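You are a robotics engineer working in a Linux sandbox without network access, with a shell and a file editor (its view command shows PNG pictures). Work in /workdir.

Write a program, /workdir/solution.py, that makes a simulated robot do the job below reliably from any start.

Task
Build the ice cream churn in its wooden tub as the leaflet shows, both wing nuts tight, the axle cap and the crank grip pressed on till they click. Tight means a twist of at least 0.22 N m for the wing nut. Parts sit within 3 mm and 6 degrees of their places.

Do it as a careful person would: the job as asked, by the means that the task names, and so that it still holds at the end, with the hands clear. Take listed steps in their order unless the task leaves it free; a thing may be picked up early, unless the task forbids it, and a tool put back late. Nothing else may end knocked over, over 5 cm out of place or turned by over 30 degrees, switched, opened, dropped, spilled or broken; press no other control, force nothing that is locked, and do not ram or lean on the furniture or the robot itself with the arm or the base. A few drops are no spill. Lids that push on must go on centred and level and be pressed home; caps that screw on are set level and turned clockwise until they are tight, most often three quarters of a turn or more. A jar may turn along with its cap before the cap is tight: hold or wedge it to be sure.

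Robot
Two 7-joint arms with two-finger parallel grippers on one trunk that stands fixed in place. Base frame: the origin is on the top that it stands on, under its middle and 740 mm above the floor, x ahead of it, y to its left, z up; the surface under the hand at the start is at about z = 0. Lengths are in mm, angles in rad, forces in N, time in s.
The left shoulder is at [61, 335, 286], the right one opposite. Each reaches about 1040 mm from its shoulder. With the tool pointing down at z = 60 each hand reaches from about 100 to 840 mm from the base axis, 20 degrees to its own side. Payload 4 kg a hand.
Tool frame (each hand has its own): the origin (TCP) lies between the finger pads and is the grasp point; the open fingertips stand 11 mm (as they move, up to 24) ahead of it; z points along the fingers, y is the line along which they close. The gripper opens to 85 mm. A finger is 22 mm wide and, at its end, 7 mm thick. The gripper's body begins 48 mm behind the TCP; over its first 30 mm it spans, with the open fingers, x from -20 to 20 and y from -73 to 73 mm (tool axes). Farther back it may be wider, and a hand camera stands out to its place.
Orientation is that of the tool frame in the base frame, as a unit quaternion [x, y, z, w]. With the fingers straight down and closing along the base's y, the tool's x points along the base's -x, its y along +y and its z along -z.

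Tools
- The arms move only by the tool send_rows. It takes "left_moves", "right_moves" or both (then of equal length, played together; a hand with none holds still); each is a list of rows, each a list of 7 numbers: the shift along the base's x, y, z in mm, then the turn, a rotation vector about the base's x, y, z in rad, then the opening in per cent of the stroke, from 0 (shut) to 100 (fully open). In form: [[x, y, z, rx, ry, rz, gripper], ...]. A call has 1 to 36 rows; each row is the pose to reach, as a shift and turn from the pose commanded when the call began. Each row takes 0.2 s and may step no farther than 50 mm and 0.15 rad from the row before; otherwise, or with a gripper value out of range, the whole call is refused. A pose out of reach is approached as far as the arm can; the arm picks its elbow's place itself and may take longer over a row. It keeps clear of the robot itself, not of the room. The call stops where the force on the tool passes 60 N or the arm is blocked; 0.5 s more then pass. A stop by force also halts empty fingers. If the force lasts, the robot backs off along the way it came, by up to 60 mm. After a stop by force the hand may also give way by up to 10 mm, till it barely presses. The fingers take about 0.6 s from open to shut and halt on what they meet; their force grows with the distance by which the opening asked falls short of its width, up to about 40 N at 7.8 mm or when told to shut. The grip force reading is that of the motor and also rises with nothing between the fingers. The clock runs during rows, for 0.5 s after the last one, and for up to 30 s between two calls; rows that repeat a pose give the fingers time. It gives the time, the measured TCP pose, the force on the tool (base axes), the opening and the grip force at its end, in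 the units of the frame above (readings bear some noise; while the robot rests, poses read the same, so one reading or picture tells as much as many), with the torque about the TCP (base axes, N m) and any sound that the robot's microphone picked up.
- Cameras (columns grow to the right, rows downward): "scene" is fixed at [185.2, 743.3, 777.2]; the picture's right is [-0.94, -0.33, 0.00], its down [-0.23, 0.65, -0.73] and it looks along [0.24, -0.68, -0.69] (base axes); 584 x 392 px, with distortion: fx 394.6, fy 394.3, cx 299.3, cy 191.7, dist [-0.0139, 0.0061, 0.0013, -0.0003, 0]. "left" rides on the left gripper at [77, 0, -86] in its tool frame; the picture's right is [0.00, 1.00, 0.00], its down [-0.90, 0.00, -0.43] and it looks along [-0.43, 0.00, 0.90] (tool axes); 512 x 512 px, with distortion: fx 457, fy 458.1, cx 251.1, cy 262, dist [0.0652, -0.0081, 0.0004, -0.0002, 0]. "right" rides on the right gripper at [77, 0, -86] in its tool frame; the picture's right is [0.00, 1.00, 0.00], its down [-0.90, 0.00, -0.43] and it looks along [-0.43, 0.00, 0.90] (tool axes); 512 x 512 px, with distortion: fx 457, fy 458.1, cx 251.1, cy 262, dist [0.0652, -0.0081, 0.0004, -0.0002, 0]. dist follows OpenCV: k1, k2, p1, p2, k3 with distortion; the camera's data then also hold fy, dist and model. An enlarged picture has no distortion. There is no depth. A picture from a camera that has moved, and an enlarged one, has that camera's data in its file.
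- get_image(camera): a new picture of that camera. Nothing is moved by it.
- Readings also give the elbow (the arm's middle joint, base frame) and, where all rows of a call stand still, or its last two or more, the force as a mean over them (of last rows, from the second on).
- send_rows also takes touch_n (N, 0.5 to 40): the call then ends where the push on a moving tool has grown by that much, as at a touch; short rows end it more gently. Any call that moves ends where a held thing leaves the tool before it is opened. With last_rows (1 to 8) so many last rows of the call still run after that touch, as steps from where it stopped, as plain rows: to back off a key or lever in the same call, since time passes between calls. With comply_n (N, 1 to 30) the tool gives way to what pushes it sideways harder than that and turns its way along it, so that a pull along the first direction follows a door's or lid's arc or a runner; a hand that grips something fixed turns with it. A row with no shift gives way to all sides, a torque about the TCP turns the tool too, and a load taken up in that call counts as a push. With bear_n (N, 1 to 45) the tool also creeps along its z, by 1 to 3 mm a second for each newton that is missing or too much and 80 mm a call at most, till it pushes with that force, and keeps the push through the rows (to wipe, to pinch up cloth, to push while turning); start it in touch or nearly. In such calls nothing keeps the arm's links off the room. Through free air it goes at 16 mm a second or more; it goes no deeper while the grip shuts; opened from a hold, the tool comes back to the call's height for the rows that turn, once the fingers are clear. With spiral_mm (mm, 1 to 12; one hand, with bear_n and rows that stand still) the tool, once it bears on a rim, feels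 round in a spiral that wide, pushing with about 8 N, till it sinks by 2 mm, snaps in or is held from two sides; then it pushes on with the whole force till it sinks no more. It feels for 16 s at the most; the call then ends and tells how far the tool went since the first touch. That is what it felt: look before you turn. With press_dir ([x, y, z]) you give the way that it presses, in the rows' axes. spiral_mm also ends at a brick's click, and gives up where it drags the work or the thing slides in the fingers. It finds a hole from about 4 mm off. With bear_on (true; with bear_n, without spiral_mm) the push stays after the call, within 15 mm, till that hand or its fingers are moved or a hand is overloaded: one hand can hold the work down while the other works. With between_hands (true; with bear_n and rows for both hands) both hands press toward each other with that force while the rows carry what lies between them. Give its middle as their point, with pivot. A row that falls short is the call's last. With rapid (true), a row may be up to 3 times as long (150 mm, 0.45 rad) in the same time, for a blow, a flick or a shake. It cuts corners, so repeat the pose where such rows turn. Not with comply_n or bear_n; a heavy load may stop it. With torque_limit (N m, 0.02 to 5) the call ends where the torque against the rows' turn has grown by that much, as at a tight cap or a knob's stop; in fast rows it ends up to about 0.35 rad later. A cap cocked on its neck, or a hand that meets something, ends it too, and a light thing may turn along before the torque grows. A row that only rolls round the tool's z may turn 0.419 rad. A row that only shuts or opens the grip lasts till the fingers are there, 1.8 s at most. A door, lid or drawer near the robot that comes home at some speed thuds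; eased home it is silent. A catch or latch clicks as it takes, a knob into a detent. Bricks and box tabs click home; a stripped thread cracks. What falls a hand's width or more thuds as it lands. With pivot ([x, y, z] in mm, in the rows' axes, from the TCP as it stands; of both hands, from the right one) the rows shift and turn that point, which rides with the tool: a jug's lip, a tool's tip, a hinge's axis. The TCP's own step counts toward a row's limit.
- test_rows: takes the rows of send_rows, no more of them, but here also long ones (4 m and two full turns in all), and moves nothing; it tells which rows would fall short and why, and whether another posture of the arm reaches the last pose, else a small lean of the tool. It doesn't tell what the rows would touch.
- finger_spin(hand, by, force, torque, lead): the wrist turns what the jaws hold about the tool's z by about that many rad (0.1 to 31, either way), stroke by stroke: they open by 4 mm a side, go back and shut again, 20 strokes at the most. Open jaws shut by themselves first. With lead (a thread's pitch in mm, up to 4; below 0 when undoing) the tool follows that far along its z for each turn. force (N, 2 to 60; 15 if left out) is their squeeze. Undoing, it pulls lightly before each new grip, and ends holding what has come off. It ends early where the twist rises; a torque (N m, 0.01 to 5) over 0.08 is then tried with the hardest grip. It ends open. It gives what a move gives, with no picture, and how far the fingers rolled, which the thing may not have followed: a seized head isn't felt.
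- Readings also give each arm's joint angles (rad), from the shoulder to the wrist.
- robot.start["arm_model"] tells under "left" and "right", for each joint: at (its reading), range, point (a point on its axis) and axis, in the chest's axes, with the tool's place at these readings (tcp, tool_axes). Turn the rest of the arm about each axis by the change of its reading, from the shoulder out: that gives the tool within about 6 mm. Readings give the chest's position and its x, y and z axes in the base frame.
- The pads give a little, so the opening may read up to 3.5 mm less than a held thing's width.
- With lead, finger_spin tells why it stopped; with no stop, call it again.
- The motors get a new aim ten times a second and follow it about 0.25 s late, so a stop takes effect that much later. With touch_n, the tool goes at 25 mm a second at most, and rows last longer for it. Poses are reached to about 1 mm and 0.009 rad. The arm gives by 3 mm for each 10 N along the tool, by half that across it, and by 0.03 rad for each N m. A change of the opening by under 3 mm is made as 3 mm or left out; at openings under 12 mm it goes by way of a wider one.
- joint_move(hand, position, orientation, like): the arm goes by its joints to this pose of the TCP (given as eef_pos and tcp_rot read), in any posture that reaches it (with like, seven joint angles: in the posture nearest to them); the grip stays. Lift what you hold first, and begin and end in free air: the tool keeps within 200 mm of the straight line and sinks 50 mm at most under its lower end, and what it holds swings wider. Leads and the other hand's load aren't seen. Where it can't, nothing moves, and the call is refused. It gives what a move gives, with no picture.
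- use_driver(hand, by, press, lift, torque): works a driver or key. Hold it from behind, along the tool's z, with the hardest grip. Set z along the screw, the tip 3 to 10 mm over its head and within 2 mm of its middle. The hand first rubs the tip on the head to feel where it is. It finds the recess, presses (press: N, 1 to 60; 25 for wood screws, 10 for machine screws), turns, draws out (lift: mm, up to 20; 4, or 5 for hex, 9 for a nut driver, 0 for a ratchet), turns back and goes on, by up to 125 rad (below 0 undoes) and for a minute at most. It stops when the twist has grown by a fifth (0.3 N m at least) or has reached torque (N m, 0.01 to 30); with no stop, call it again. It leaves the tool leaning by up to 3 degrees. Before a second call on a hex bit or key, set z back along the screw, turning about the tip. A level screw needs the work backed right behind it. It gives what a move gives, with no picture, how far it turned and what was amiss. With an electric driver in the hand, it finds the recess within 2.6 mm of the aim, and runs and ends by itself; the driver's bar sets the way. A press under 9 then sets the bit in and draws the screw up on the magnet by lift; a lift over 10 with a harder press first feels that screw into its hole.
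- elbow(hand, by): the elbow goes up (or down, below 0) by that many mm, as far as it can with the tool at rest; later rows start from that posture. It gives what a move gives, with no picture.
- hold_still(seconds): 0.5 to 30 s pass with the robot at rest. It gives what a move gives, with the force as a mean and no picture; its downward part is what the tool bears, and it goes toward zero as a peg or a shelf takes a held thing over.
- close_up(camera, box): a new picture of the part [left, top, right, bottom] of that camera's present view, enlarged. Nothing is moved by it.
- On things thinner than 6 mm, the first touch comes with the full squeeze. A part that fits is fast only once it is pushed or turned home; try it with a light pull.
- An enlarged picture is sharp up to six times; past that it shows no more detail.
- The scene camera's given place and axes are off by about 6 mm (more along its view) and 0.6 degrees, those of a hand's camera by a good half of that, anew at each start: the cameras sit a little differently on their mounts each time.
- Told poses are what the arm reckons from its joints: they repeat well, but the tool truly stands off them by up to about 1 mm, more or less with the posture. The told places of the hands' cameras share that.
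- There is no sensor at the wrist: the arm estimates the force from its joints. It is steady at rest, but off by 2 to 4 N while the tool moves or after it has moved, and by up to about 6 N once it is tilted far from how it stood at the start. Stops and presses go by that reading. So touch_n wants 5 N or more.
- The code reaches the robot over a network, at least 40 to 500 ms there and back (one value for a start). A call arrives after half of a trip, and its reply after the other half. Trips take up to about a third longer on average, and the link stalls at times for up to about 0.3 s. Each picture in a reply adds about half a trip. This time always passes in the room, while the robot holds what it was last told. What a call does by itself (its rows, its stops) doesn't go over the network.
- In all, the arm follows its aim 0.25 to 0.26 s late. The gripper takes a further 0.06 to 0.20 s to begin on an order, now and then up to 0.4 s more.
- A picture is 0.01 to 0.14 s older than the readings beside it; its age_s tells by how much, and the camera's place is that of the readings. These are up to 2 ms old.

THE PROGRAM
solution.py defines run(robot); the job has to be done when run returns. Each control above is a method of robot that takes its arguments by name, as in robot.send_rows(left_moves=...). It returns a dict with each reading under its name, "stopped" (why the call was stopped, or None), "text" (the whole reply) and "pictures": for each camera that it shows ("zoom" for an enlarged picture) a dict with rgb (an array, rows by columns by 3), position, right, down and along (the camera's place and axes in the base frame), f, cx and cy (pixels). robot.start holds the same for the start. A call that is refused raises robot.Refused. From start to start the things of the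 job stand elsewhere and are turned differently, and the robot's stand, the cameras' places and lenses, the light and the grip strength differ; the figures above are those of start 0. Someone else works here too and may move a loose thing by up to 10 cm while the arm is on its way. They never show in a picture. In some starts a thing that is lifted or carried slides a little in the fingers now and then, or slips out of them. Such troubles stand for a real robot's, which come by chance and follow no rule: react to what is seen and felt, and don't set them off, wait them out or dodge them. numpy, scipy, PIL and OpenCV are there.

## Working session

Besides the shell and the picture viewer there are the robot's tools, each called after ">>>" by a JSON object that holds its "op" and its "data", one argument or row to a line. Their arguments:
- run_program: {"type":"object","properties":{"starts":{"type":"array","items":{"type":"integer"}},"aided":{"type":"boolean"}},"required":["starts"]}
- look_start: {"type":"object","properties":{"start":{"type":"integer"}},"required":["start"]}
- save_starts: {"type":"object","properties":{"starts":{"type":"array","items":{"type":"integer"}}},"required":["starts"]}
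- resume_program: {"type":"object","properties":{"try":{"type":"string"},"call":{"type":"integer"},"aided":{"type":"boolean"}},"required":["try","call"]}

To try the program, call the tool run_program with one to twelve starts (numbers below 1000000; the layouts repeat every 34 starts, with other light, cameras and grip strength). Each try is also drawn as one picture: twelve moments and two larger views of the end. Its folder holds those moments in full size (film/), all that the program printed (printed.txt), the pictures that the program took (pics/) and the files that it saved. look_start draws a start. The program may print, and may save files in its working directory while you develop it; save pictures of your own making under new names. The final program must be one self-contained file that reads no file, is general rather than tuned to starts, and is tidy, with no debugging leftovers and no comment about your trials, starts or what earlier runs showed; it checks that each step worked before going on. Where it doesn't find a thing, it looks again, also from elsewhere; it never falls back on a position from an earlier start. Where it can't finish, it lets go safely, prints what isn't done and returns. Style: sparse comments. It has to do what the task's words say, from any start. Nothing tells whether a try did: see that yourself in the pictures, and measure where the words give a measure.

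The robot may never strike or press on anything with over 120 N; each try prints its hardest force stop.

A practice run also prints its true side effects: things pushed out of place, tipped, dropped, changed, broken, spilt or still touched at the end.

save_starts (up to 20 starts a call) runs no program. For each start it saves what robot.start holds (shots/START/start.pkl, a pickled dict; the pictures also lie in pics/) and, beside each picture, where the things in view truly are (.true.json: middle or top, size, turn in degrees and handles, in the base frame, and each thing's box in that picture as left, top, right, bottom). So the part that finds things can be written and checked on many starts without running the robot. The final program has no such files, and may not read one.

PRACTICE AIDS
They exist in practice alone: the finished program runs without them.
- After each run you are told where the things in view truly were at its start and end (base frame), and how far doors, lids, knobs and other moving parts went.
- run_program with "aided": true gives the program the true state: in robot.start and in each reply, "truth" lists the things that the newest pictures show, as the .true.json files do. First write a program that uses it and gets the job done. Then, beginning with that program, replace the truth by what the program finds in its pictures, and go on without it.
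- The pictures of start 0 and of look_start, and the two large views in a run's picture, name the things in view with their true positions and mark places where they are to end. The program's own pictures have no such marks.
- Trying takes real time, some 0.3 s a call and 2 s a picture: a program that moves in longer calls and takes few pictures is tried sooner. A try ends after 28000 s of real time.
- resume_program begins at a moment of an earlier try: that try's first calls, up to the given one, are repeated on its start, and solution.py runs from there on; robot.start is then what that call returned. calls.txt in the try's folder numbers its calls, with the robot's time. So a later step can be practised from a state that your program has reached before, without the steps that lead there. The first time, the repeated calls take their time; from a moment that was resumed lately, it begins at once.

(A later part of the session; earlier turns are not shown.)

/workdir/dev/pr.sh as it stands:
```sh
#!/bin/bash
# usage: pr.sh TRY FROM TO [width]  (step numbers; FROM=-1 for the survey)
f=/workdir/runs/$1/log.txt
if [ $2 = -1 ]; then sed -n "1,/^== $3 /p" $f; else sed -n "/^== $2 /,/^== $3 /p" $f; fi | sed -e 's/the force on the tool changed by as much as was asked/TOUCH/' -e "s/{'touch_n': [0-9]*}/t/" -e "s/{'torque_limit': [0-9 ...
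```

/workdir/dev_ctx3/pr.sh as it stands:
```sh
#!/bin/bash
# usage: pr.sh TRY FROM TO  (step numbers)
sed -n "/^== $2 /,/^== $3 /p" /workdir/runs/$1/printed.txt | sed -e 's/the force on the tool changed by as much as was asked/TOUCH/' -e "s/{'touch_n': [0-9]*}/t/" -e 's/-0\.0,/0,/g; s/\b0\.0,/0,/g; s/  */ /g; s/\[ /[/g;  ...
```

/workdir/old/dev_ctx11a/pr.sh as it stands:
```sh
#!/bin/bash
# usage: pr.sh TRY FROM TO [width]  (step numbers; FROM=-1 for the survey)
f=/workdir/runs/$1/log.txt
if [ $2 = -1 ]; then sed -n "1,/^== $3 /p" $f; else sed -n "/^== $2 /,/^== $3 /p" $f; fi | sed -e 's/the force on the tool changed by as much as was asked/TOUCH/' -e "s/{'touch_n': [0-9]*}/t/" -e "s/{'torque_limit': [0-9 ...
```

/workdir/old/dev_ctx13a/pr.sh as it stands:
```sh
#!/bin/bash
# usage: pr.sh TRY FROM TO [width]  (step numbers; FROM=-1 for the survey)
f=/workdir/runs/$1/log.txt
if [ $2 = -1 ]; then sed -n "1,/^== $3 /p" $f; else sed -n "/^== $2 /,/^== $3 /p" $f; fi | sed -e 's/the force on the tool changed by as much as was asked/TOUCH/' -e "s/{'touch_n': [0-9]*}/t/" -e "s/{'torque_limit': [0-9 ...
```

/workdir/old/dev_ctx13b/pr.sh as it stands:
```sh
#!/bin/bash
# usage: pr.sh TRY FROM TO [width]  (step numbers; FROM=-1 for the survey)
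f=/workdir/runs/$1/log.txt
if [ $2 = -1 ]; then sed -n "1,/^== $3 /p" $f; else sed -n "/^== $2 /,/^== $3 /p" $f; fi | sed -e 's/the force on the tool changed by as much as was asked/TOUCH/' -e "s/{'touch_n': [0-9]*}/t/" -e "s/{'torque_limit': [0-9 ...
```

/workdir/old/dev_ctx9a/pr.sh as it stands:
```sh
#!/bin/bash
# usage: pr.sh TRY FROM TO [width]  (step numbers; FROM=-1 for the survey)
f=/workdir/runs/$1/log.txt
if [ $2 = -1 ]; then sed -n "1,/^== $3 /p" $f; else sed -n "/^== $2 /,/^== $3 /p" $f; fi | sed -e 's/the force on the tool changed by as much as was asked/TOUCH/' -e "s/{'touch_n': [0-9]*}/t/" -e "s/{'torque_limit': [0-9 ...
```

```bash
cd /workdir; cat dev/p8_scout.py
```

```text
# ---------------------------------------------------------------- finding things

FRONT = np.array([400.0, 0, 0])
NEAR_FIELDS = [(-250, 170), (-250, -140), (250, -140), (250, 170)]
FAR_FIELDS = [(0, -220), (-400, 0), (0, 220), (400, 0), (-420, 280), (-420, -280), (420, -280), (420, 280), (0, 0)]
BY_SIZE = (BRIDGE, CRANK, BLOCK, CAN, COVER, SMALL_GEAR, BUSH, GRIP, LARGE_GEAR, CAP, PADDLE, NUT)
Overview = collections.namedtuple("Overview", "hand tools views loose")


class Scout:
    """Finds the tub and the parts with the hands' cameras."""

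    def __init__(self, rig):
        self.rig = rig
        self.tub, self.leaflet = Thing(TUB), Thing(LEAFLET)
        self.parts = [Thing(step.kind) for step in STEPS]
        self.tub.seat = np.eye(4)
        self.calibrated = set()
        self.memory = None
        rig.things = [self.tub, self.leaflet, *self.parts]

    def stand_at(self, hand, tool):
        """Takes a hand to where it is to look from, and opens empty fingers so that they hide less."""
        self.rig.travel(hand, tool)
        if self.rig.opening[hand] < STROKE and not self.rig.held:
            self.rig.set_fingers(hand, STROKE)

    def look_from(self, hand, tool, around=None):
        self.stand_at(hand, tool)
        return self.rig.view(hand, around)

    def look_down(self, target, height, roll=0.0):
        """Takes a camera to where it sees the target from above, and tells whether it could."""
        rig = self.rig
        hands = [rig.hand] if rig.held else [rig.hand, other(rig.hand)]
        options = sorted(itertools.product((0, 0.15, 0.35, 0.55, 0.75), hands), key=lambda o: o[0] + 0.3 * (o[1] != rig.hand))
        for back, hand in options:
            for aim in (FRONT, rig.arms[hand].root[:3, 3]):
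                T = rig.vantage(hand, target + height * (Z + back * way(heading(aim - target))), target, roll)
                if rig.can_pass(hand, [T], 20):
                    self.stand_at(hand, T)
                    return True
        return False

    def find_tub(self):
        rig = self.rig
        for aside in (0, -150, 150):
            rig.travel(rig.hand, rig.vantage(rig.hand, FRONT + (0, 20, 700), FRONT + aside * Y))
            view = rig.view(rig.hand)
            free = uncovered(view, [], rig.fixed[rig.hand])
            found = [locate(view, TUB, np.eye(4), view.on_plane(uv, TUB.blob[1]), 45) for uv in patches(view, TUB, TUB.tones, free, 4)]
            score, T = max(found, key=lambda f: f[0], default=(0, None))
            if score > 0.7 * TUB.clarity:
                self.tub.T = T
                return
        raise Trouble("the tub is not to be seen")

    def find_leaflet(self):
        """The leaflet stands behind the tub, before the wall; that tells the tub's back from its front."""
        rig = self.rig
        sides = sorted((self.tub.T, self.tub.T @ turn(Z * PI)), key=lambda T: -T[0, 1])
        for roll, T in itertools.product((0, 0.6), sides):
            look = rig.vantage(rig.hand, FRONT + (0, 20, 650), apply(T, (0, 390, 130)), roll)
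            if rig.can_pass(rig.hand, [look], 20):
                rig.travel(rig.hand, look)
                rest = turn(Z * (yaw_of(T) - 0.35))
                score, found = search(rig.view(rig.hand), LEAFLET.shape, rest, 0.7, apply(T, (0, 385, 0)), 130)
                if score > 0.7 * LEAFLET.clarity:
                    self.tub.T, self.leaflet.T, rig.wall = T, found, T @ shift(y=500)
                    return
        raise Trouble("the leaflet is not to be seen")

    def move_churn(self, change):
        for thing in self.rig.things:
            if thing.seat is not None:
                thing.T = change @ thing.T

    @property
    def anchor(self):
        """What shows best where the churn is."""
        return next((part for part in self.parts if part.kind is BRIDGE and part.seat is not None), self.tub)

    def track(self, view, least, turning=0.05):
        """Brings the churn's pose up to date if it shows clearly enough near where it was."""
        anchor = self.anchor
        others = self.rig.in_sight(anchor)
        T = refine([view], anchor.shape, anchor.T, (3, 3, 0, 0, 0, turning), 5.0, others)
        if seen := view.score(anchor.shape, T, others) > least * anchor.kind.clarity:
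            self.move_churn(T @ inv(anchor.T))
        return seen

    def calibrate(self, hand):
        """Finds how the camera sits on its hand, from pictures of the tub."""
        rig, views, tools = self.rig, [], []
        if hand in self.calibrated:
            return
        centre = apply(self.tub.T, (0, 0, 80))
        outward = turn(Z * heading(centre - rig.arms[hand].root[:3, 3]))
        for roll in sorted((-1.8, 0, 1.8), key=lambda roll: roll * rig.joints(hand)[6]):
            poses = (pose(centre) @ outward @ turn(Y * (PI - lean)) @ turn(Z * (PI + roll)) @ shift(40, 0, -270)
                     for lean in (0, 0.15, 0.3, 0.5, 0.7, -0.2))
            T = next((T for T in poses if rig.can_pass(hand, [T], 20)), None)
            if T is not None:
                rig.travel(hand, T)
                views.append(rig.view(hand))
                tools.append(rig.tool(hand))
        if len(views) < 2:
            raise Trouble("the tub can't be looked at")
        error, T = calibrate(views, tools, self.tub.T, rig.scenery(self.tub))
        rig.mount[hand] = rig.mount[hand] @ error
        self.move_churn(T @ inv(self.tub.T))
        self.calibrated.add(hand)

    def measure_tub(self):
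        """Finds the churn again from above, after it may have moved."""
        rig, anchor = self.rig, self.anchor
        for roll in (0, 1.2, -1.2):
            if self.look_down(apply(self.tub.T, (0, 0, 100)), 360, roll):
                view, before = rig.view(rig.hand), anchor.T
                found = search(view, anchor.shape, turn(-Z) @ before, 2, anchor.middle, 110, rig.in_sight(*rig.things))[1]
                for guess in (before, found):
                    self.move_churn(guess @ inv(anchor.T))
                    if self.track(view, 0.7 - 0.15 * (guess is found)):
                        return
                self.move_churn(before @ inv(anchor.T))
        raise Trouble("the tub is not to be seen")

    def confirm(self, part, poses):
        """The score and pose of a part in an enlarged picture, the best of these guesses at one place."""
        rig, kind = self.rig, part.kind
        points = np.concatenate([apply(T, kind.shape.sparse) for T in poses])
        view, others = rig.view(rig.hand, np.r_[points - 8, points + 8]), rig.scenery()
        found = [locate(view, kind, T, apply(T, kind.shape.middle), 5 + 3 * (len(poses) > 1), others, strict=True) for T in poses]
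        score, T = max(((score + part.credit(T), T) for score, T in found), key=lambda f: f[0])
        return score * (1 if rig.room(part, T) > 0.5 else 0.6 * (part.last_seen is not None)), T

    def scan(self, parts):
        """Looks for these parts in the present view; one that was lost may rest in any way."""
        rig = self.rig
        view = rig.view(rig.hand)
        for part in sorted(parts, key=lambda part: BY_SIZE.index(part.kind)):
            kind, others, lost, places = part.kind, rig.scenery(), part.last_seen is not None, []
            rests = kind.rests if lost or kind is GRIP else kind.rests[:1]
            heights = [min(kind.blob[1], 0.7 * apply(rest, kind.shape.sparse)[:, 2].max()) for rest in rests]
            radius = 4 + 0.15 * np.ptp(kind.shape.box, axis=0).max()
            free = uncovered(view, others, rig.fixed[rig.hand])
            looks = [kind.tones, kind.fallen] if lost and kind.fallen else [kind.tones]
            for uv in (uv for tones in looks for uv in patches(view, kind, tones, free, 8 if kind is NUT else 3)):
                found = [locate(view, kind, rest, view.on_plane(uv, z), radius, others) for rest, z in zip(rests, heights)]
                if found := [f for f in found if f[0] > 0.35 * kind.clarity]:
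                    places.append((max(score for score, _ in found), [T for _, T in found]))
            places.sort(key=lambda place: -place[0])
            score, T = max((self.confirm(part, poses) for _, poses in places[:4]), key=lambda f: f[0], default=(0, None))
            if lost and score > 0.5 * kind.clarity and self.examine(part, apply(T, kind.shape.middle)):
                return
            if score > 0.78 * kind.clarity:
                part.place(T)

    def sweep(self, parts, fields):
        """Scans these fields of the table till all the parts are found, and tells whether they are."""
        for target, height, roll in fields:
            if self.look_down(target, height, roll):
                self.scan([part for part in parts if part.T is None])
            if all(part.T is not None for part in parts):
                return True
        return False

    def find(self, parts):
        fields = [(apply(self.tub.T, (*at, 0)), 560, 0) for at in NEAR_FIELDS]
        fields += [(apply(self.tub.T, (*at, 0)), 450, 0.8) for at in FAR_FIELDS + NEAR_FIELDS]
        if not self.sweep(parts, fields):
            raise NotFound("not found: " + ", ".join(part.name for part in parts if part.T is None))

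    def outlooks(self, centre, distance, size=0):
        """A hand, and three tool poses from which it sees a thing of this size from different sides."""
        rig, points, choices = self.rig, np.maximum(centre + size * directions(24), (-np.inf, -np.inf, 1)), []
        for hand in (rig.hand, other(rig.hand)):
            inward, options, chosen = heading(rig.arms[hand].root[:3, 3] - centre), [], []
            for lean, side in itertools.product((0.28, 0.55, 0.85), np.arange(12) * PI / 6):
                sight = unit(Z + lean * way(inward + side))
                T = rig.vantage(hand, centre + distance * sight, centre + 0.08 * distance * way(inward))
                if rig.can_pass(hand, [T], 20):
                    seen = rig.camera_at(hand, T).sees(points, rig.scenery()).mean() if size else 1
                    options.append((seen - 0.15 * lean, sight, T))
            while options and len(chosen) < 3:
                apart = [min([0.45] + [angle_between(sight, known) for _, known, _ in chosen]) for _, sight, _ in options]
                k = np.argmax(np.add(apart, [option[0] for option in options]))
                chosen.append((options[k][0] + apart[k], *options.pop(k)[1:]))
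            choices.append((sum(c[0] for c in chosen) + 0.4 * (hand == rig.hand), hand, [c[2] for c in chosen]))
        _, hand, tools = max(choices, key=lambda choice: choice[0])
        if not tools:
            raise Trouble("there is no room to look from")
        return hand, tools

    def overview(self):
        """Pictures of the churn as it is, against which a part will show that falls on it."""
        hand, tools = self.outlooks(apply(self.tub.T, (0, 0, 110)), 400)
        loose = [(*part.middle, part.shape.extent + 25) for part in self.parts if part.seat is None and part.T is not None]
        return Overview(hand, tools, [self.look_from(hand, T) for T in tools], np.reshape(loose, (-1, 4)))

    def identify(self, part, views, centre, guesses):
        """Takes the pose that fits these pictures best, if it fits well, and tells whether it does."""
        kind, others = part.kind, self.rig.scenery()
        fits = fit_anyhow(views, kind, centre, guesses, others)
        _, score, T = max(fits, key=lambda fit: fit[0] * (1 + part.credit(fit[2]) / kind.clarity))
        if score + part.credit(T) > 0.65 * kind.clarity:
            part.place(T)
        return part.T is not None

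    def examine(self, part, centre):
        """Looks from three sides for a part that may lie or lean in any way near a point on the table."""
        kind, extent, others = part.kind, part.shape.extent, self.rig.scenery()
        hand, tools = self.outlooks(centre, 240 + extent, extent / 2)
        views = [self.look_from(hand, T, centre + (1.2 * extent + 20) * directions(30)) for T in tools]
        guesses = [locate(view, kind, rest, centre, 12 + extent / 3, others)[1] for view in views[:2] for rest in kind.rests]
        return self.identify(part, views, centre, guesses)

    def search_churn(self, part, guesses):
        """Looks for a part on, in or beside the churn, where it differs from the pictures that were kept of it."""
        (hand, tools, earlier, loose), extent = self.memory, part.shape.extent
        views = [self.look_from(hand, T) for T in tools]
        changes = [view.changes(old) for view, old in zip(views, earlier)]
        masks = [np.maximum(uncovered(view, [], loose), 1 - uncovered(view, [(TUB.shape, self.tub.T)], loose[:0])) * change
                 for view, change in zip(views, changes)]
        for centre in marked_places(views, masks, self.tub.T[:3, 3], 170, extent, self.rig.scenery()):
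            if norm((centre - self.tub.T[:3, 3])[:2]) > max(90, centre[2] + 10):
                self.examine(part, centre)
            else:
                close = [self.look_from(hand, T, centre + (1.1 * extent + 12) * directions(30)) for T in tools]
                for near, view, change in zip(close, views, changes):
                    near.heed(view.as_seen_by(near, change, centre[2]))
                self.identify(part, close, centre, guesses)
            if part.T is not None:
                return True
        return False

    def brightness_of_mouth(self, can, T):
        """A lying can has the same outline end for end, but only its mouth is dark."""
        rig, middle = self.rig, apply(T, 128 * Z)
        disc = apply(T, [(*p, 128) for r in (12, 24, 34) for p in circle(r)[::4]])
        for lean, side, hand in itertools.product((0.8, 0.55), (0, 0.5, -0.5), (rig.hand, other(rig.hand))):
            tool = rig.vantage(hand, middle + 320 * unit(Z + lean * way(heading(T[:3, 2]) + side)), middle)
            if rig.can_pass(hand, [tool], 20) and rig.camera_at(hand, tool).sees(disc, rig.scenery(can)).mean() > 0.6:
                view = self.look_from(hand, tool)
                return np.percentile(view.pick(view.tones["bright"], view.project(disc)[None]), 10)
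        return -0.55

    def find_again(self, part, guesses):
        """Looks for a part round the place where it was lost, on the churn, and then over the whole table."""
        near = apply(part.last_seen, part.shape.middle) * (1, 1, 0)
        searches = [lambda: self.sweep([part], [(near, 380, 0), (near, 380, 1.5)]), lambda: self.search_churn(part, guesses)]
        if not any(search() for search in searches[::1 if norm(near - self.tub.T[:3, 3]) > 150 else -1]):
            self.find([part])
        if part.kind is CAN and abs(part.T[2, 2]) < 0.4:
            part.T = min((part.T, part.T @ about(64 * Z, X * PI)), key=lambda T: self.brightness_of_mouth(part, T))

    def survey(self):
        self.find_tub()
        self.find_leaflet()
        self.calibrate(self.rig.hand)
        self.find(self.parts)
```

```bash
cd /workdir; cat dev/p6_rig.py
```

```text
def other(hand):
    return HANDS[hand == "left"]


def finger_tip(width):
    """How far the fingertips stand ahead of the TCP at this opening."""
    return np.sqrt(57.15 ** 2 - (width / 2 - 4.9) ** 2) - 32.44


@functools.cache
def gripper_balls(width):
    """Balls (x, y, z, radius) in the tool frame that fill the gripper, its camera and the wrist."""
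    half, tip = width / 2, finger_tip(width)
    finger = [(x, half + 3.5, tip - back, 4) for x in (-7.5, 0, 7.5) for back in (4, 11, 18)]
    finger += [(x, half + out, tip - back, r) for x in (-6, 6) for out, back, r in ((6, 26, 7), (10, 35, 10))]
    finger += [(0, half + 9, tip - 12, 5.5), (0, half + 15, tip - 48, 16), (0, 39 + half / 1.9, -46 - half / 3, 13)]
    side = finger + [(0, 56 + half / 9, -68 - half / 3, 14), (0, 24, -68, 21), (0, 20, -100, 38)]
    side += [(-44, 7, -93, 14), (62, 28, -154, 24)]
    body = [(0, 0, -68, 21), (75, 0, -95, 28), (45, 0, -110, 28), (-42, 0, -108, 19)]
    wrist = [(0, 0, -135, 42), (0, 0, -185, 78), (0, 0, -260, 50)]
    return np.r_[side, np.multiply(side, (1, -1, 1, 1)), body, wrist]


def moved_balls(T, balls):
    return np.c_[apply(T, balls[:, :3]), balls[:, 3]]


def strung(a, b, r, count):
    return raised(np.linspace(a, b, count), r)


TRUNK = np.r_[strung((0, 0, 0), (0, 0, 70), 50, 4), strung((-90, 0, 110), (50, 0, 110), 38, 7),
              strung((-50, 0, 130), (-150, 0, 850), 28, 26), [(-170, 0, 950, 110)]]
FOLDED = np.array([0, -0.3, 0, 0.5, 0, 1.2, 0])
STROKE = 85.2


class Rig:
    """The two arms, moved clear of all that is known to stand in the room."""

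    def __init__(self, robot):
        self.robot, self.now, self.tools = robot, {}, {}
        self.note(robot.start)
        self.arms = {h: Arm(h, robot.start) for h in HANDS}
        self.lens = {h: robot.start["pictures"][h] for h in HANDS}
        self.told_mount = {h: inv(self.tool(h)) @ pose(p["position"], self.axes_of(p)) for h, p in self.lens.items()}
        self.mount = dict(self.told_mount)
        self.opening = {h: STROKE for h in HANDS}
        columns = [strung(a.root[:3, 3] * (1, 1, 0), a.root[:3, 3], 56, 8) for a in self.arms.values()]
        idle = {h: np.r_[self.arm_balls(h, FOLDED), strung(*self.arms[h].place(FOLDED)[1][:2], 66, 10)] for h in HANDS}
        self.fixed = {h: np.concatenate([TRUNK, *columns, idle[other(h)]]) for h in HANDS}
        self.folded = set()
        self.things = []
        self.wall = None
        self.aimed = {h: self.tool(h)[:3, 3] for h in HANDS}
        self.hand, self.heard = HANDS[0], ""
        self.held = self.hold = self.squeezed = None

    def call(self, name, **arguments):
        try:
            reply = getattr(self.robot, name)(**arguments)
        except self.robot.Refused as refusal:
            raise Refused(f"{name} was refused: {refusal}")
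        self.note(reply)
        self.heard += str(reply.get("heard") or "")
        if self.held and (self.width(self.hand) < 0.45 * self.squeezed or "left the tool" in (reply["stopped"] or "")):
            part, self.held = self.held, None
            part.T, self.aimed[self.hand] = self.load, self.tool(self.hand)[:3, 3]
            raise Lost(f"the {part.name} left the fingers")
        return reply

    def note(self, reply):
        self.now = reply
        for hand in HANDS:
            self.tools[hand] = pose(reply[hand + "_eef_pos"], Rotation.from_quat(reply[hand + "_tcp_rot"]).as_matrix())

    def tool(self, hand):
        return self.tools[hand]

    def joints(self, hand):
        return np.array(self.now[hand + "_joint angles"])

    def width(self, hand):
        return self.now[hand + "_grip_width"]

    def push(self, hand):
        return self.now[hand + "_wrist_force"][2]

    def twist(self, hand):
        return self.now[hand + "_ft_torque"][2]

    @property
    def clicked(self):
        return "snap" in self.heard or "click" in self.heard

    @staticmethod
    def axes_of(picture):
        return Rotation.from_matrix(np.c_[picture["right"], picture["down"], picture["along"]]).as_matrix()

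    @property
    def load(self):
        """The pose of the held part."""
        return self.tool(self.hand) @ self.hold

    def scenery(self, *but):
        """Shapes and poses of all known things that are not in the hand."""
        return [(t.shape, t.T) for t in self.things if t.T is not None and t is not self.held and t not in but]

    def in_sight(self, *but):
        """The scenery and the held part."""
        return self.scenery(*but) + ([(self.held.shape, self.load)] if self.held else [])

    def clearance(self, hand, balls, but=(), floor=0.0):
        """The least distance of these balls from the room, the trunk and the other arm, up to 60."""
        centres, radii = balls[:, :3], balls[:, 3]
        gap = min((centres[:, 2] - radii).min() - floor, 60.0)
        if self.wall is not None:
            gap = min(gap, (-apply(inv(self.wall), centres)[:, 1] - radii).min())
        fixed = self.fixed[hand]
        gap = min(gap, (cdist(centres, fixed[:, :3]) - radii[:, None] - fixed[:, 3]).min())
        for shape, T in self.scenery(*but):
            local = apply(inv(T), centres)
            near = np.linalg.norm(local - np.clip(local, *shape.box), axis=1) - radii < gap
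            if near.any():
                gap = min(gap, (shape.tree.query(local[near])[0] - radii[near]).min())
        return gap

    def room(self, part, T):
        """How far a part at pose T would be from other things."""
        return self.clearance(self.hand, raised(apply(T, part.shape.sparse), 0), [part], -200)

    def arm_balls(self, hand, q, opening=STROKE):
        T, (shoulder, elbow, wrist) = self.arms[hand].place(q)
        links = strung((shoulder + elbow) / 2, elbow, 58, 5), strung(elbow, wrist, 56, 7)
        return np.concatenate([*links, moved_balls(T, gripper_balls(round(opening)))])

    def sweep(self, hand, stops):
        """The balls that fill the arm and its load, at each of many postures between these."""
        postures = [q for a, b in zip(stops, stops[1:] + stops[-1:])
                    for q in np.linspace(a, b, int(abs(b - a) @ (40, 40, 25, 30, 15, 15, 5)) + 1, endpoint=False)]
        balls = np.array([self.arm_balls(hand, q, max(self.width(hand), self.opening[hand])) for q in postures])
        if not self.held:
            return balls
        load = raised(apply(self.hold, self.held.shape.sparse), 3)
        return np.concatenate([balls, [moved_balls(self.arms[hand].place(q)[0], load) for q in postures]], 1)

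    def way_clearance(self, hand, stops):
        return self.clearance(hand, np.concatenate(self.sweep(hand, stops)))

    def can_pass(self, hand, tools, gap):
        """Whether the arm can go straight from one of these poses to the next."""
        stops = [self.arms[hand].solve(T) for T in tools]
        if any(q is None for q in stops) or any(abs(a - b).max() > 1.5 for a, b in zip(stops, stops[1:])):
            return False
        return self.way_clearance(hand, stops) > gap

    def lifted(self, hand, q, level):
        """A posture with the tool higher up: straight up if it can be, else drawn in or raised by the shoulder."""
        arm = self.arms[hand]
        T = arm.place(q)[0]
        inward, rise = (arm.root - T)[:3, 3] * (1, 1, 0), level - T[2, 3]
        swung = np.clip(q - arm.signs * (0, min(rise / norm(inward), 0.6), 0, 0, 0, 0, 0), arm.low, arm.high)
        for back in (0, 30, 60, 100, 150, 220):
            higher = arm.solve(pose(unit(inward) * back + Z * rise) @ T)
            if higher is not None and abs(higher - q).max() < 1.6:
                return max((higher, swung), key=lambda p: self.way_clearance(hand, [q, p])) if back else higher
        return swung

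    def detour(self, hand, start, goal, is_clear):
        """A way through postures picked at random, grown from both ends."""
        arm, random, trees = self.arms[hand], np.random.default_rng(0), ([[start]], [[goal]])
        for side in (0, 1) * 400:
            near = trees[side][random.integers(len(trees[side]))]
            q = np.clip(near[-1] + random.normal(0, 0.2, 7) * (1, 1, 0, 1, 1, 1, 1), arm.low, arm.high)
            if is_clear([near[-1], q]):
                trees[side].append([*near, q])
                far = min(trees[1 - side], key=lambda path: norm(path[-1] - q))
                if is_clear([q, far[-1]]):
                    return [*near, q, *far[::-1]][::-1 if side else 1]
        raise Trouble("there is no clear way")

    def route(self, hand, start, goal):
        """The lowest way between two postures that keeps well clear, but for what is close to something at its ends."""
        ends = [self.sweep(hand, [q])[0] for q in (start, goal)]
        rooms = [np.array([self.clearance(hand, ball[None]) - 3 for ball in end]) for end in ends]

        def is_clear(stops, margin=5):
            balls = self.sweep(hand, stops)
            needs = [room + (margin - 5) / 150 * np.linalg.norm(balls - end, axis=2) for end, room in zip(ends, rooms)]
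            balls[..., 3] += np.minimum(np.minimum(*needs), margin)
            return self.clearance(hand, np.concatenate(balls)) >= 0

        heights = [self.arms[hand].place(q)[0][2, 3] for q in (start, goal)]
        for margin, rise in itertools.product((20, 12, 5), (0, 50, 100, 160, 230, 320, 420)):
            level = min(heights) + rise
            stops = [start, *(self.lifted(hand, q, level) for q, z in zip((start, goal), heights) if z < level), goal]
            if is_clear(stops, margin):
                return stops
        return self.detour(hand, start, goal, is_clear)

    def swing(self, hand, start, goal):
        """A joint move, in pieces where the tool would stray, an outstretched arm would lag, or the robot refuses."""
        arm = self.arms[hand]
        path = np.array([arm.place(q)[0][:3, 3] for q in np.linspace(start, goal, 9)])
        strays = np.linalg.norm(path - np.linspace(path[0], path[-1], 9), axis=1).max() > 130
        sinks = path[:, 2].min() < path[[0, -1], 2].min() - 25
        lags = norm((arm.place(start)[1][2] - arm.root[:3, 3])[:2]) > 650 and start[1] - goal[1] > 0.12
        T = arm.place(goal)[0]
        if not (strays or sinks or lags):
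            with contextlib.suppress(Refused):
                quaternion = Rotation.from_matrix(T[:3, :3]).as_quat().tolist()
                self.call("joint_move", hand=hand, position=T[:3, 3].tolist(), orientation=quaternion, like=goal.tolist())
                self.aimed[hand] = T[:3, 3]
                return self.check_move(hand)
        if abs(goal - start).max() > 0.12:
            self.swing(hand, start, (start + goal) / 2)
            self.swing(hand, (start + goal) / 2, goal)
        else:
            self.glide(hand, T, touch_n=20)
            self.check_move(hand)

    def check_move(self, hand):
        if reason := self.now["stopped"]:
            self.call("hold_still", seconds=1.5)
            self.aimed[hand] = self.tool(hand)[:3, 3]
            raise Trouble(f"the arm {reason}")

    def go(self, hand, goal):
        for q in self.route(hand, self.joints(hand), goal)[1:]:
            if abs(q - self.joints(hand)).max() > 0.004:
                self.swing(hand, self.joints(hand), q)

    def fold(self, hand):
        if hand not in self.folded:
            self.go(hand, np.r_[FOLDED[:6], np.clip(self.joints(hand)[6], -2.8, 2.8)])
            self.folded.add(hand)

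    def travel(self, hand, T):
        """Takes the tool to T through free air, with the other arm folded away."""
        goal = self.arms[hand].solve(T)
        if goal is None:
            raise Trouble("a pose is out of reach")
        self.fold(other(hand))
        self.folded.discard(hand)
        self.hand = hand
        self.go(hand, goal)

    def rows(self, hand, rows, **options):
        """Plays rows of shifts and turns, and keeps count of the commanded position."""
        percent = float(np.clip(100 * self.opening[hand] / STROKE, 0, 100))
        origin, step = self.aimed[hand], np.array(rows[-1][:3], float)
        self.call("send_rows", **{hand + "_moves": [[*map(float, row), percent] for row in rows]}, **options)
        if self.now["stopped"]:
            step = unit(step) * (unit(step) @ (self.tool(hand)[:3, 3] - origin))
        self.aimed[hand] = origin + step

    def glide(self, hand, T, pace=25.0, **options):
        """Takes the tool to T along a straight line; of the arm's present miss, half is taken to last."""
        here = self.tool(hand)
        origin = here[:3, 3] + np.clip((self.aimed[hand] - here[:3, 3]) / 2, -1.2, 1.2)
        step = np.r_[T[:3, 3] - origin, rotvec(T @ inv(here))]
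        count = min(int(max(norm(step[:3]) / pace, norm(step[3:]) / 0.12)) + 1, 36)
        self.rows(hand, np.linspace(0, step, count + 1)[1:], **options)

    def roll(self, hand, angle, pace, rise=0.0, **options):
        """Turns the tool about the upright."""
        self.rows(hand, np.linspace(0, (0, 0, rise, 0, 0, angle), int(abs(angle) / pace) + 2)[1:], **options)

    def set_fingers(self, hand, opening):
        self.opening[hand] = opening
        self.rows(hand, np.zeros((1, 6)))

    def lift_clear(self, hand):
        """Raises the hand and its load straight up till they are clear of all things, as far as the arm reaches."""
        start = goal = self.tool(hand)
        for rise in (10, 20, 30, 50, 80, 110, 140, 170, 200):
            q = self.arms[hand].solve(shift(z=rise) @ start)
            if q is None:
                break
            goal = shift(z=rise) @ start
            if rise >= 30 and self.way_clearance(hand, [q]) > 9:
                break
        self.glide(hand, goal, pace=10, touch_n=20)
        self.check_move(hand)

    def camera_at(self, hand, tool):
        """The hand's camera as it would see from this tool pose."""
        lens, width = self.lens[hand], self.width(hand)
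        blockers = [(FINGER, tool @ turn(Z * a) @ shift(0, width / 2, finger_tip(width))) for a in (0, PI)]
        return Camera(tool @ self.mount[hand], lens["f"], (lens["cx"], lens["cy"]), lens["rgb"].shape[1::-1], blockers)

    def view(self, hand, around=None):
        """A picture from the hand's camera, enlarged round the given points if there are any."""
        if around is None:
            picture = self.robot.get_image(camera=hand)["pictures"][hand]
        else:
            camera = self.camera_at(hand, self.tool(hand))
            full = camera.size.min()
            uv = np.clip(camera.project(around), 0, full)
            side = int(np.clip(1.15 * np.ptp(uv, axis=0).max() + 20, full / 5, full))
            left, top = (int(c) for c in np.clip((uv.min(0) + uv.max(0) - side) / 2, 0, full - side))
            picture = self.robot.close_up(camera=hand, box=[left, top, left + side, top + side])["pictures"]["zoom"]
        # The camera's axes are told with more digits than the tool's.
        self.tools[hand] = pose(self.tool(hand)[:3, 3], self.axes_of(picture) @ self.told_mount[hand][:3, :3].T)
        camera = self.camera_at(hand, self.tool(hand))
        return View(picture, camera.T, camera.blockers)

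    def vantage(self, hand, eye, target, roll=0.0):
        """The tool pose that looks from eye to target, with the picture's top away from the arm's base."""
        along = unit(np.subtract(target, eye))
        right = unit(np.cross(along, way(heading(eye - self.arms[hand].root[:3, 3]) + roll)))
        return pose(eye, np.c_[right, np.cross(along, right), along]) @ inv(self.mount[hand])
```

```bash
cd /workdir; grep -n "" runs/046_start54/log.txt | wc -l; bash dev/pr.sh 046_start54 440 575 170 | cut -c1-175 | head -170
```

```text
828
```

```bash
cd /workdir; cat dev/pr.sh; head -30 runs/046_start54/log.txt | cut -c1-200
```

```text
#!/bin/bash
# usage: pr.sh TRY FROM TO [width]  (step numbers; FROM=-1 for the survey)
f=/workdir/runs/$1/log.txt
if [ $2 = -1 ]; then sed -n "1,/^== $3 /p" $f; else sed -n "/^== $2 /,/^== $3 /p" $f; fi | sed -e 's/the force on the tool changed by as much as was asked/TOUCH/' -e "s/{'touch_n': [0-9]*}/t/" -e "s/{'torque_limit': [0-9.]*}/tq/" -e 's/-0\.0,/0,/g; s/\b0\.0,/0,/g; s/-0\. /0 /g; s/\. / /g; s/  */ /g; s/\[ /[/g; s/, /,/g; s/ \]/]/g' | cut -c1-${4:-200}
   calibrate 3 [-0.08  1.31 -4.04 -0.18  0.01  0.09] [550.39   5.22  -0.    -0.     0.   179.96] true-est=[-0.4 -0.2 -0.1] yaw=-180.0 tilt=0
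  scan left [631. -86. 442.] 14
   [1] confirm freezerblock d=[-0.5 -0.3 -0.  -0.  -0.   0.1] sc=0.77>0.85/61 at [ 603.8 -183.8   -0.    -0.    -0.    61.2] true-est=[ 0.2 -0.2  0.5] yaw=61.0 tilt=0
       rel=0.96 of 1 lean=0
   [2] confirm freezerblock d=[-0.5 -0.1  0.   0.   0.   0.6] sc=0.66>0.76/69 at [ 724.7 -127.5    0.    -0.    -0.    70.7] true-est=[ 0.3 -0.5  0.5] yaw=-109.0 tilt=0
       rel=0.87 of 1 lean=0
   [3] confirm freezerblock d=[-0.5 -0.1  0.   0.   0.   0.5] sc=0.65>0.75/69 at [ 724.7 -127.5    0.    -0.    -0.    70.7] true-est=[ 0.3 -0.5  0.5] yaw=-109.0 tilt=0
       rel=0.85 of 1 lean=0
   [4] confirm creamcan d=[-0.7  0.   0.   0.  -0.   0. ] sc=0.67>0.74/348 at [ 824.4 -187.2   -0.     0.    -0.     0. ] true-est=[-0.4 -0.8  0. ] yaw=-109.0 tilt=0
       rel=1.21 of 1 lean=0
   [5] confirm cover d=[-1.1 -0.2  0.  -0.  -0.  -0. ] sc=0.37>0.77/214 at [993.9  90.5   0.    0.   -0.   -0. ] true-est=[-0.9 -0.5  0.5] yaw=28.0 tilt=0
       rel=1.13 of 1 lean=0
   [6] confirm smallgear d=[-0.4 -0.1 -0.  -0.  -0.  -0.2] sc=0.64>0.73/303 at [718.5  28.    0.    0.   -0.   37.3] true-est=[-0.5 -1.   0. ] yaw=-53.0 tilt=0
       rel=1.29 of 1 lean=0
   [7] confirm bush d=[-0.3 -0.1 -0.   0.  -0.  -0. ] sc=0.95>0.95/176 at [782.  -16.5  -0.    0.   -0.   -0. ] true-est=[ 0.  -0.5  0. ] yaw=95.0 tilt=0
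       rel=1.25 of 1 lean=0
   [8] confirm crankgrip d=[ 22.1 -29.7  10.4 -79.6 -52.8  86. ] sc=0.19>0.46/130 at [1230.6 -266.5   10.4  -79.6  -52.8   86. ] true-est=[-1030.8   266.7    -0.5] yaw=-108.0 tilt=84
       rel=0.41 of 3 lean=84
   [9] confirm crankgrip d=[ -7.4 -12.9  10.4 -83.   15.3  16.6] sc=0.29>0.60/110 at [1201.3  -34.8   10.4  -83.    15.3   16.6] true-est=[-1021.4    15.9    -0.5] yaw=-108.0 tilt=84
       rel=0.53 of 3 lean=84
   [10] confirm axlecap d=[-0.9 -0.1  0.  -0.   0.   0. ] sc=0.41>0.42/77 at [1208.4 -324.8    0.    -0.     0.     0. ] true-est=[-973.4  436.8   -0. ] yaw=161.0 tilt=0
       rel=0.33 of 1 lean=0
   [11] confirm paddle d=[ 3.   3.1 -0.  -0.   0.  -7.4] sc=0.21>0.20/199 at [1200.3 -282.6   -0.    -0.    -0.    -0.4] true-est=[-902.3  216.6    0.5] yaw=-163.0 tilt=0
       rel=0.15 of 1 lean=0
   [12] confirm wingnut d=[-2.1  4.3 -0.  -0.   0.  -2.2] sc=0.03>0.17/206 at [ 777.6 -202.2    0.    -0.     0.   -68.4] true-est=[-89.6 397.2   0. ] yaw=-68.0 tilt=0
       rel=0.01 of 1 lean=0
   [13] confirm wingnut d=[  2.8  -1.   -0.    0.   -0.  -31.8] sc=0.30>0.33/106 at [1241.8 -308.1   -0.     0.    -0.   -32.6] true-est=[-553.8  503.1    0. ] yaw=-68.0 tilt=0
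       rel=0.13 of 1 lean=0
   [14] confirm wingnut d=[ -1.    5.8  -0.    0.   -0.  -18.7] sc=0.13>0.43/22 at [538.7 -81.    0.   -0.    0.  -19.2] true-est=[149.3 276.    0. ] yaw=-68.0 tilt=0
       rel=0.03 of 1 lean=0
```

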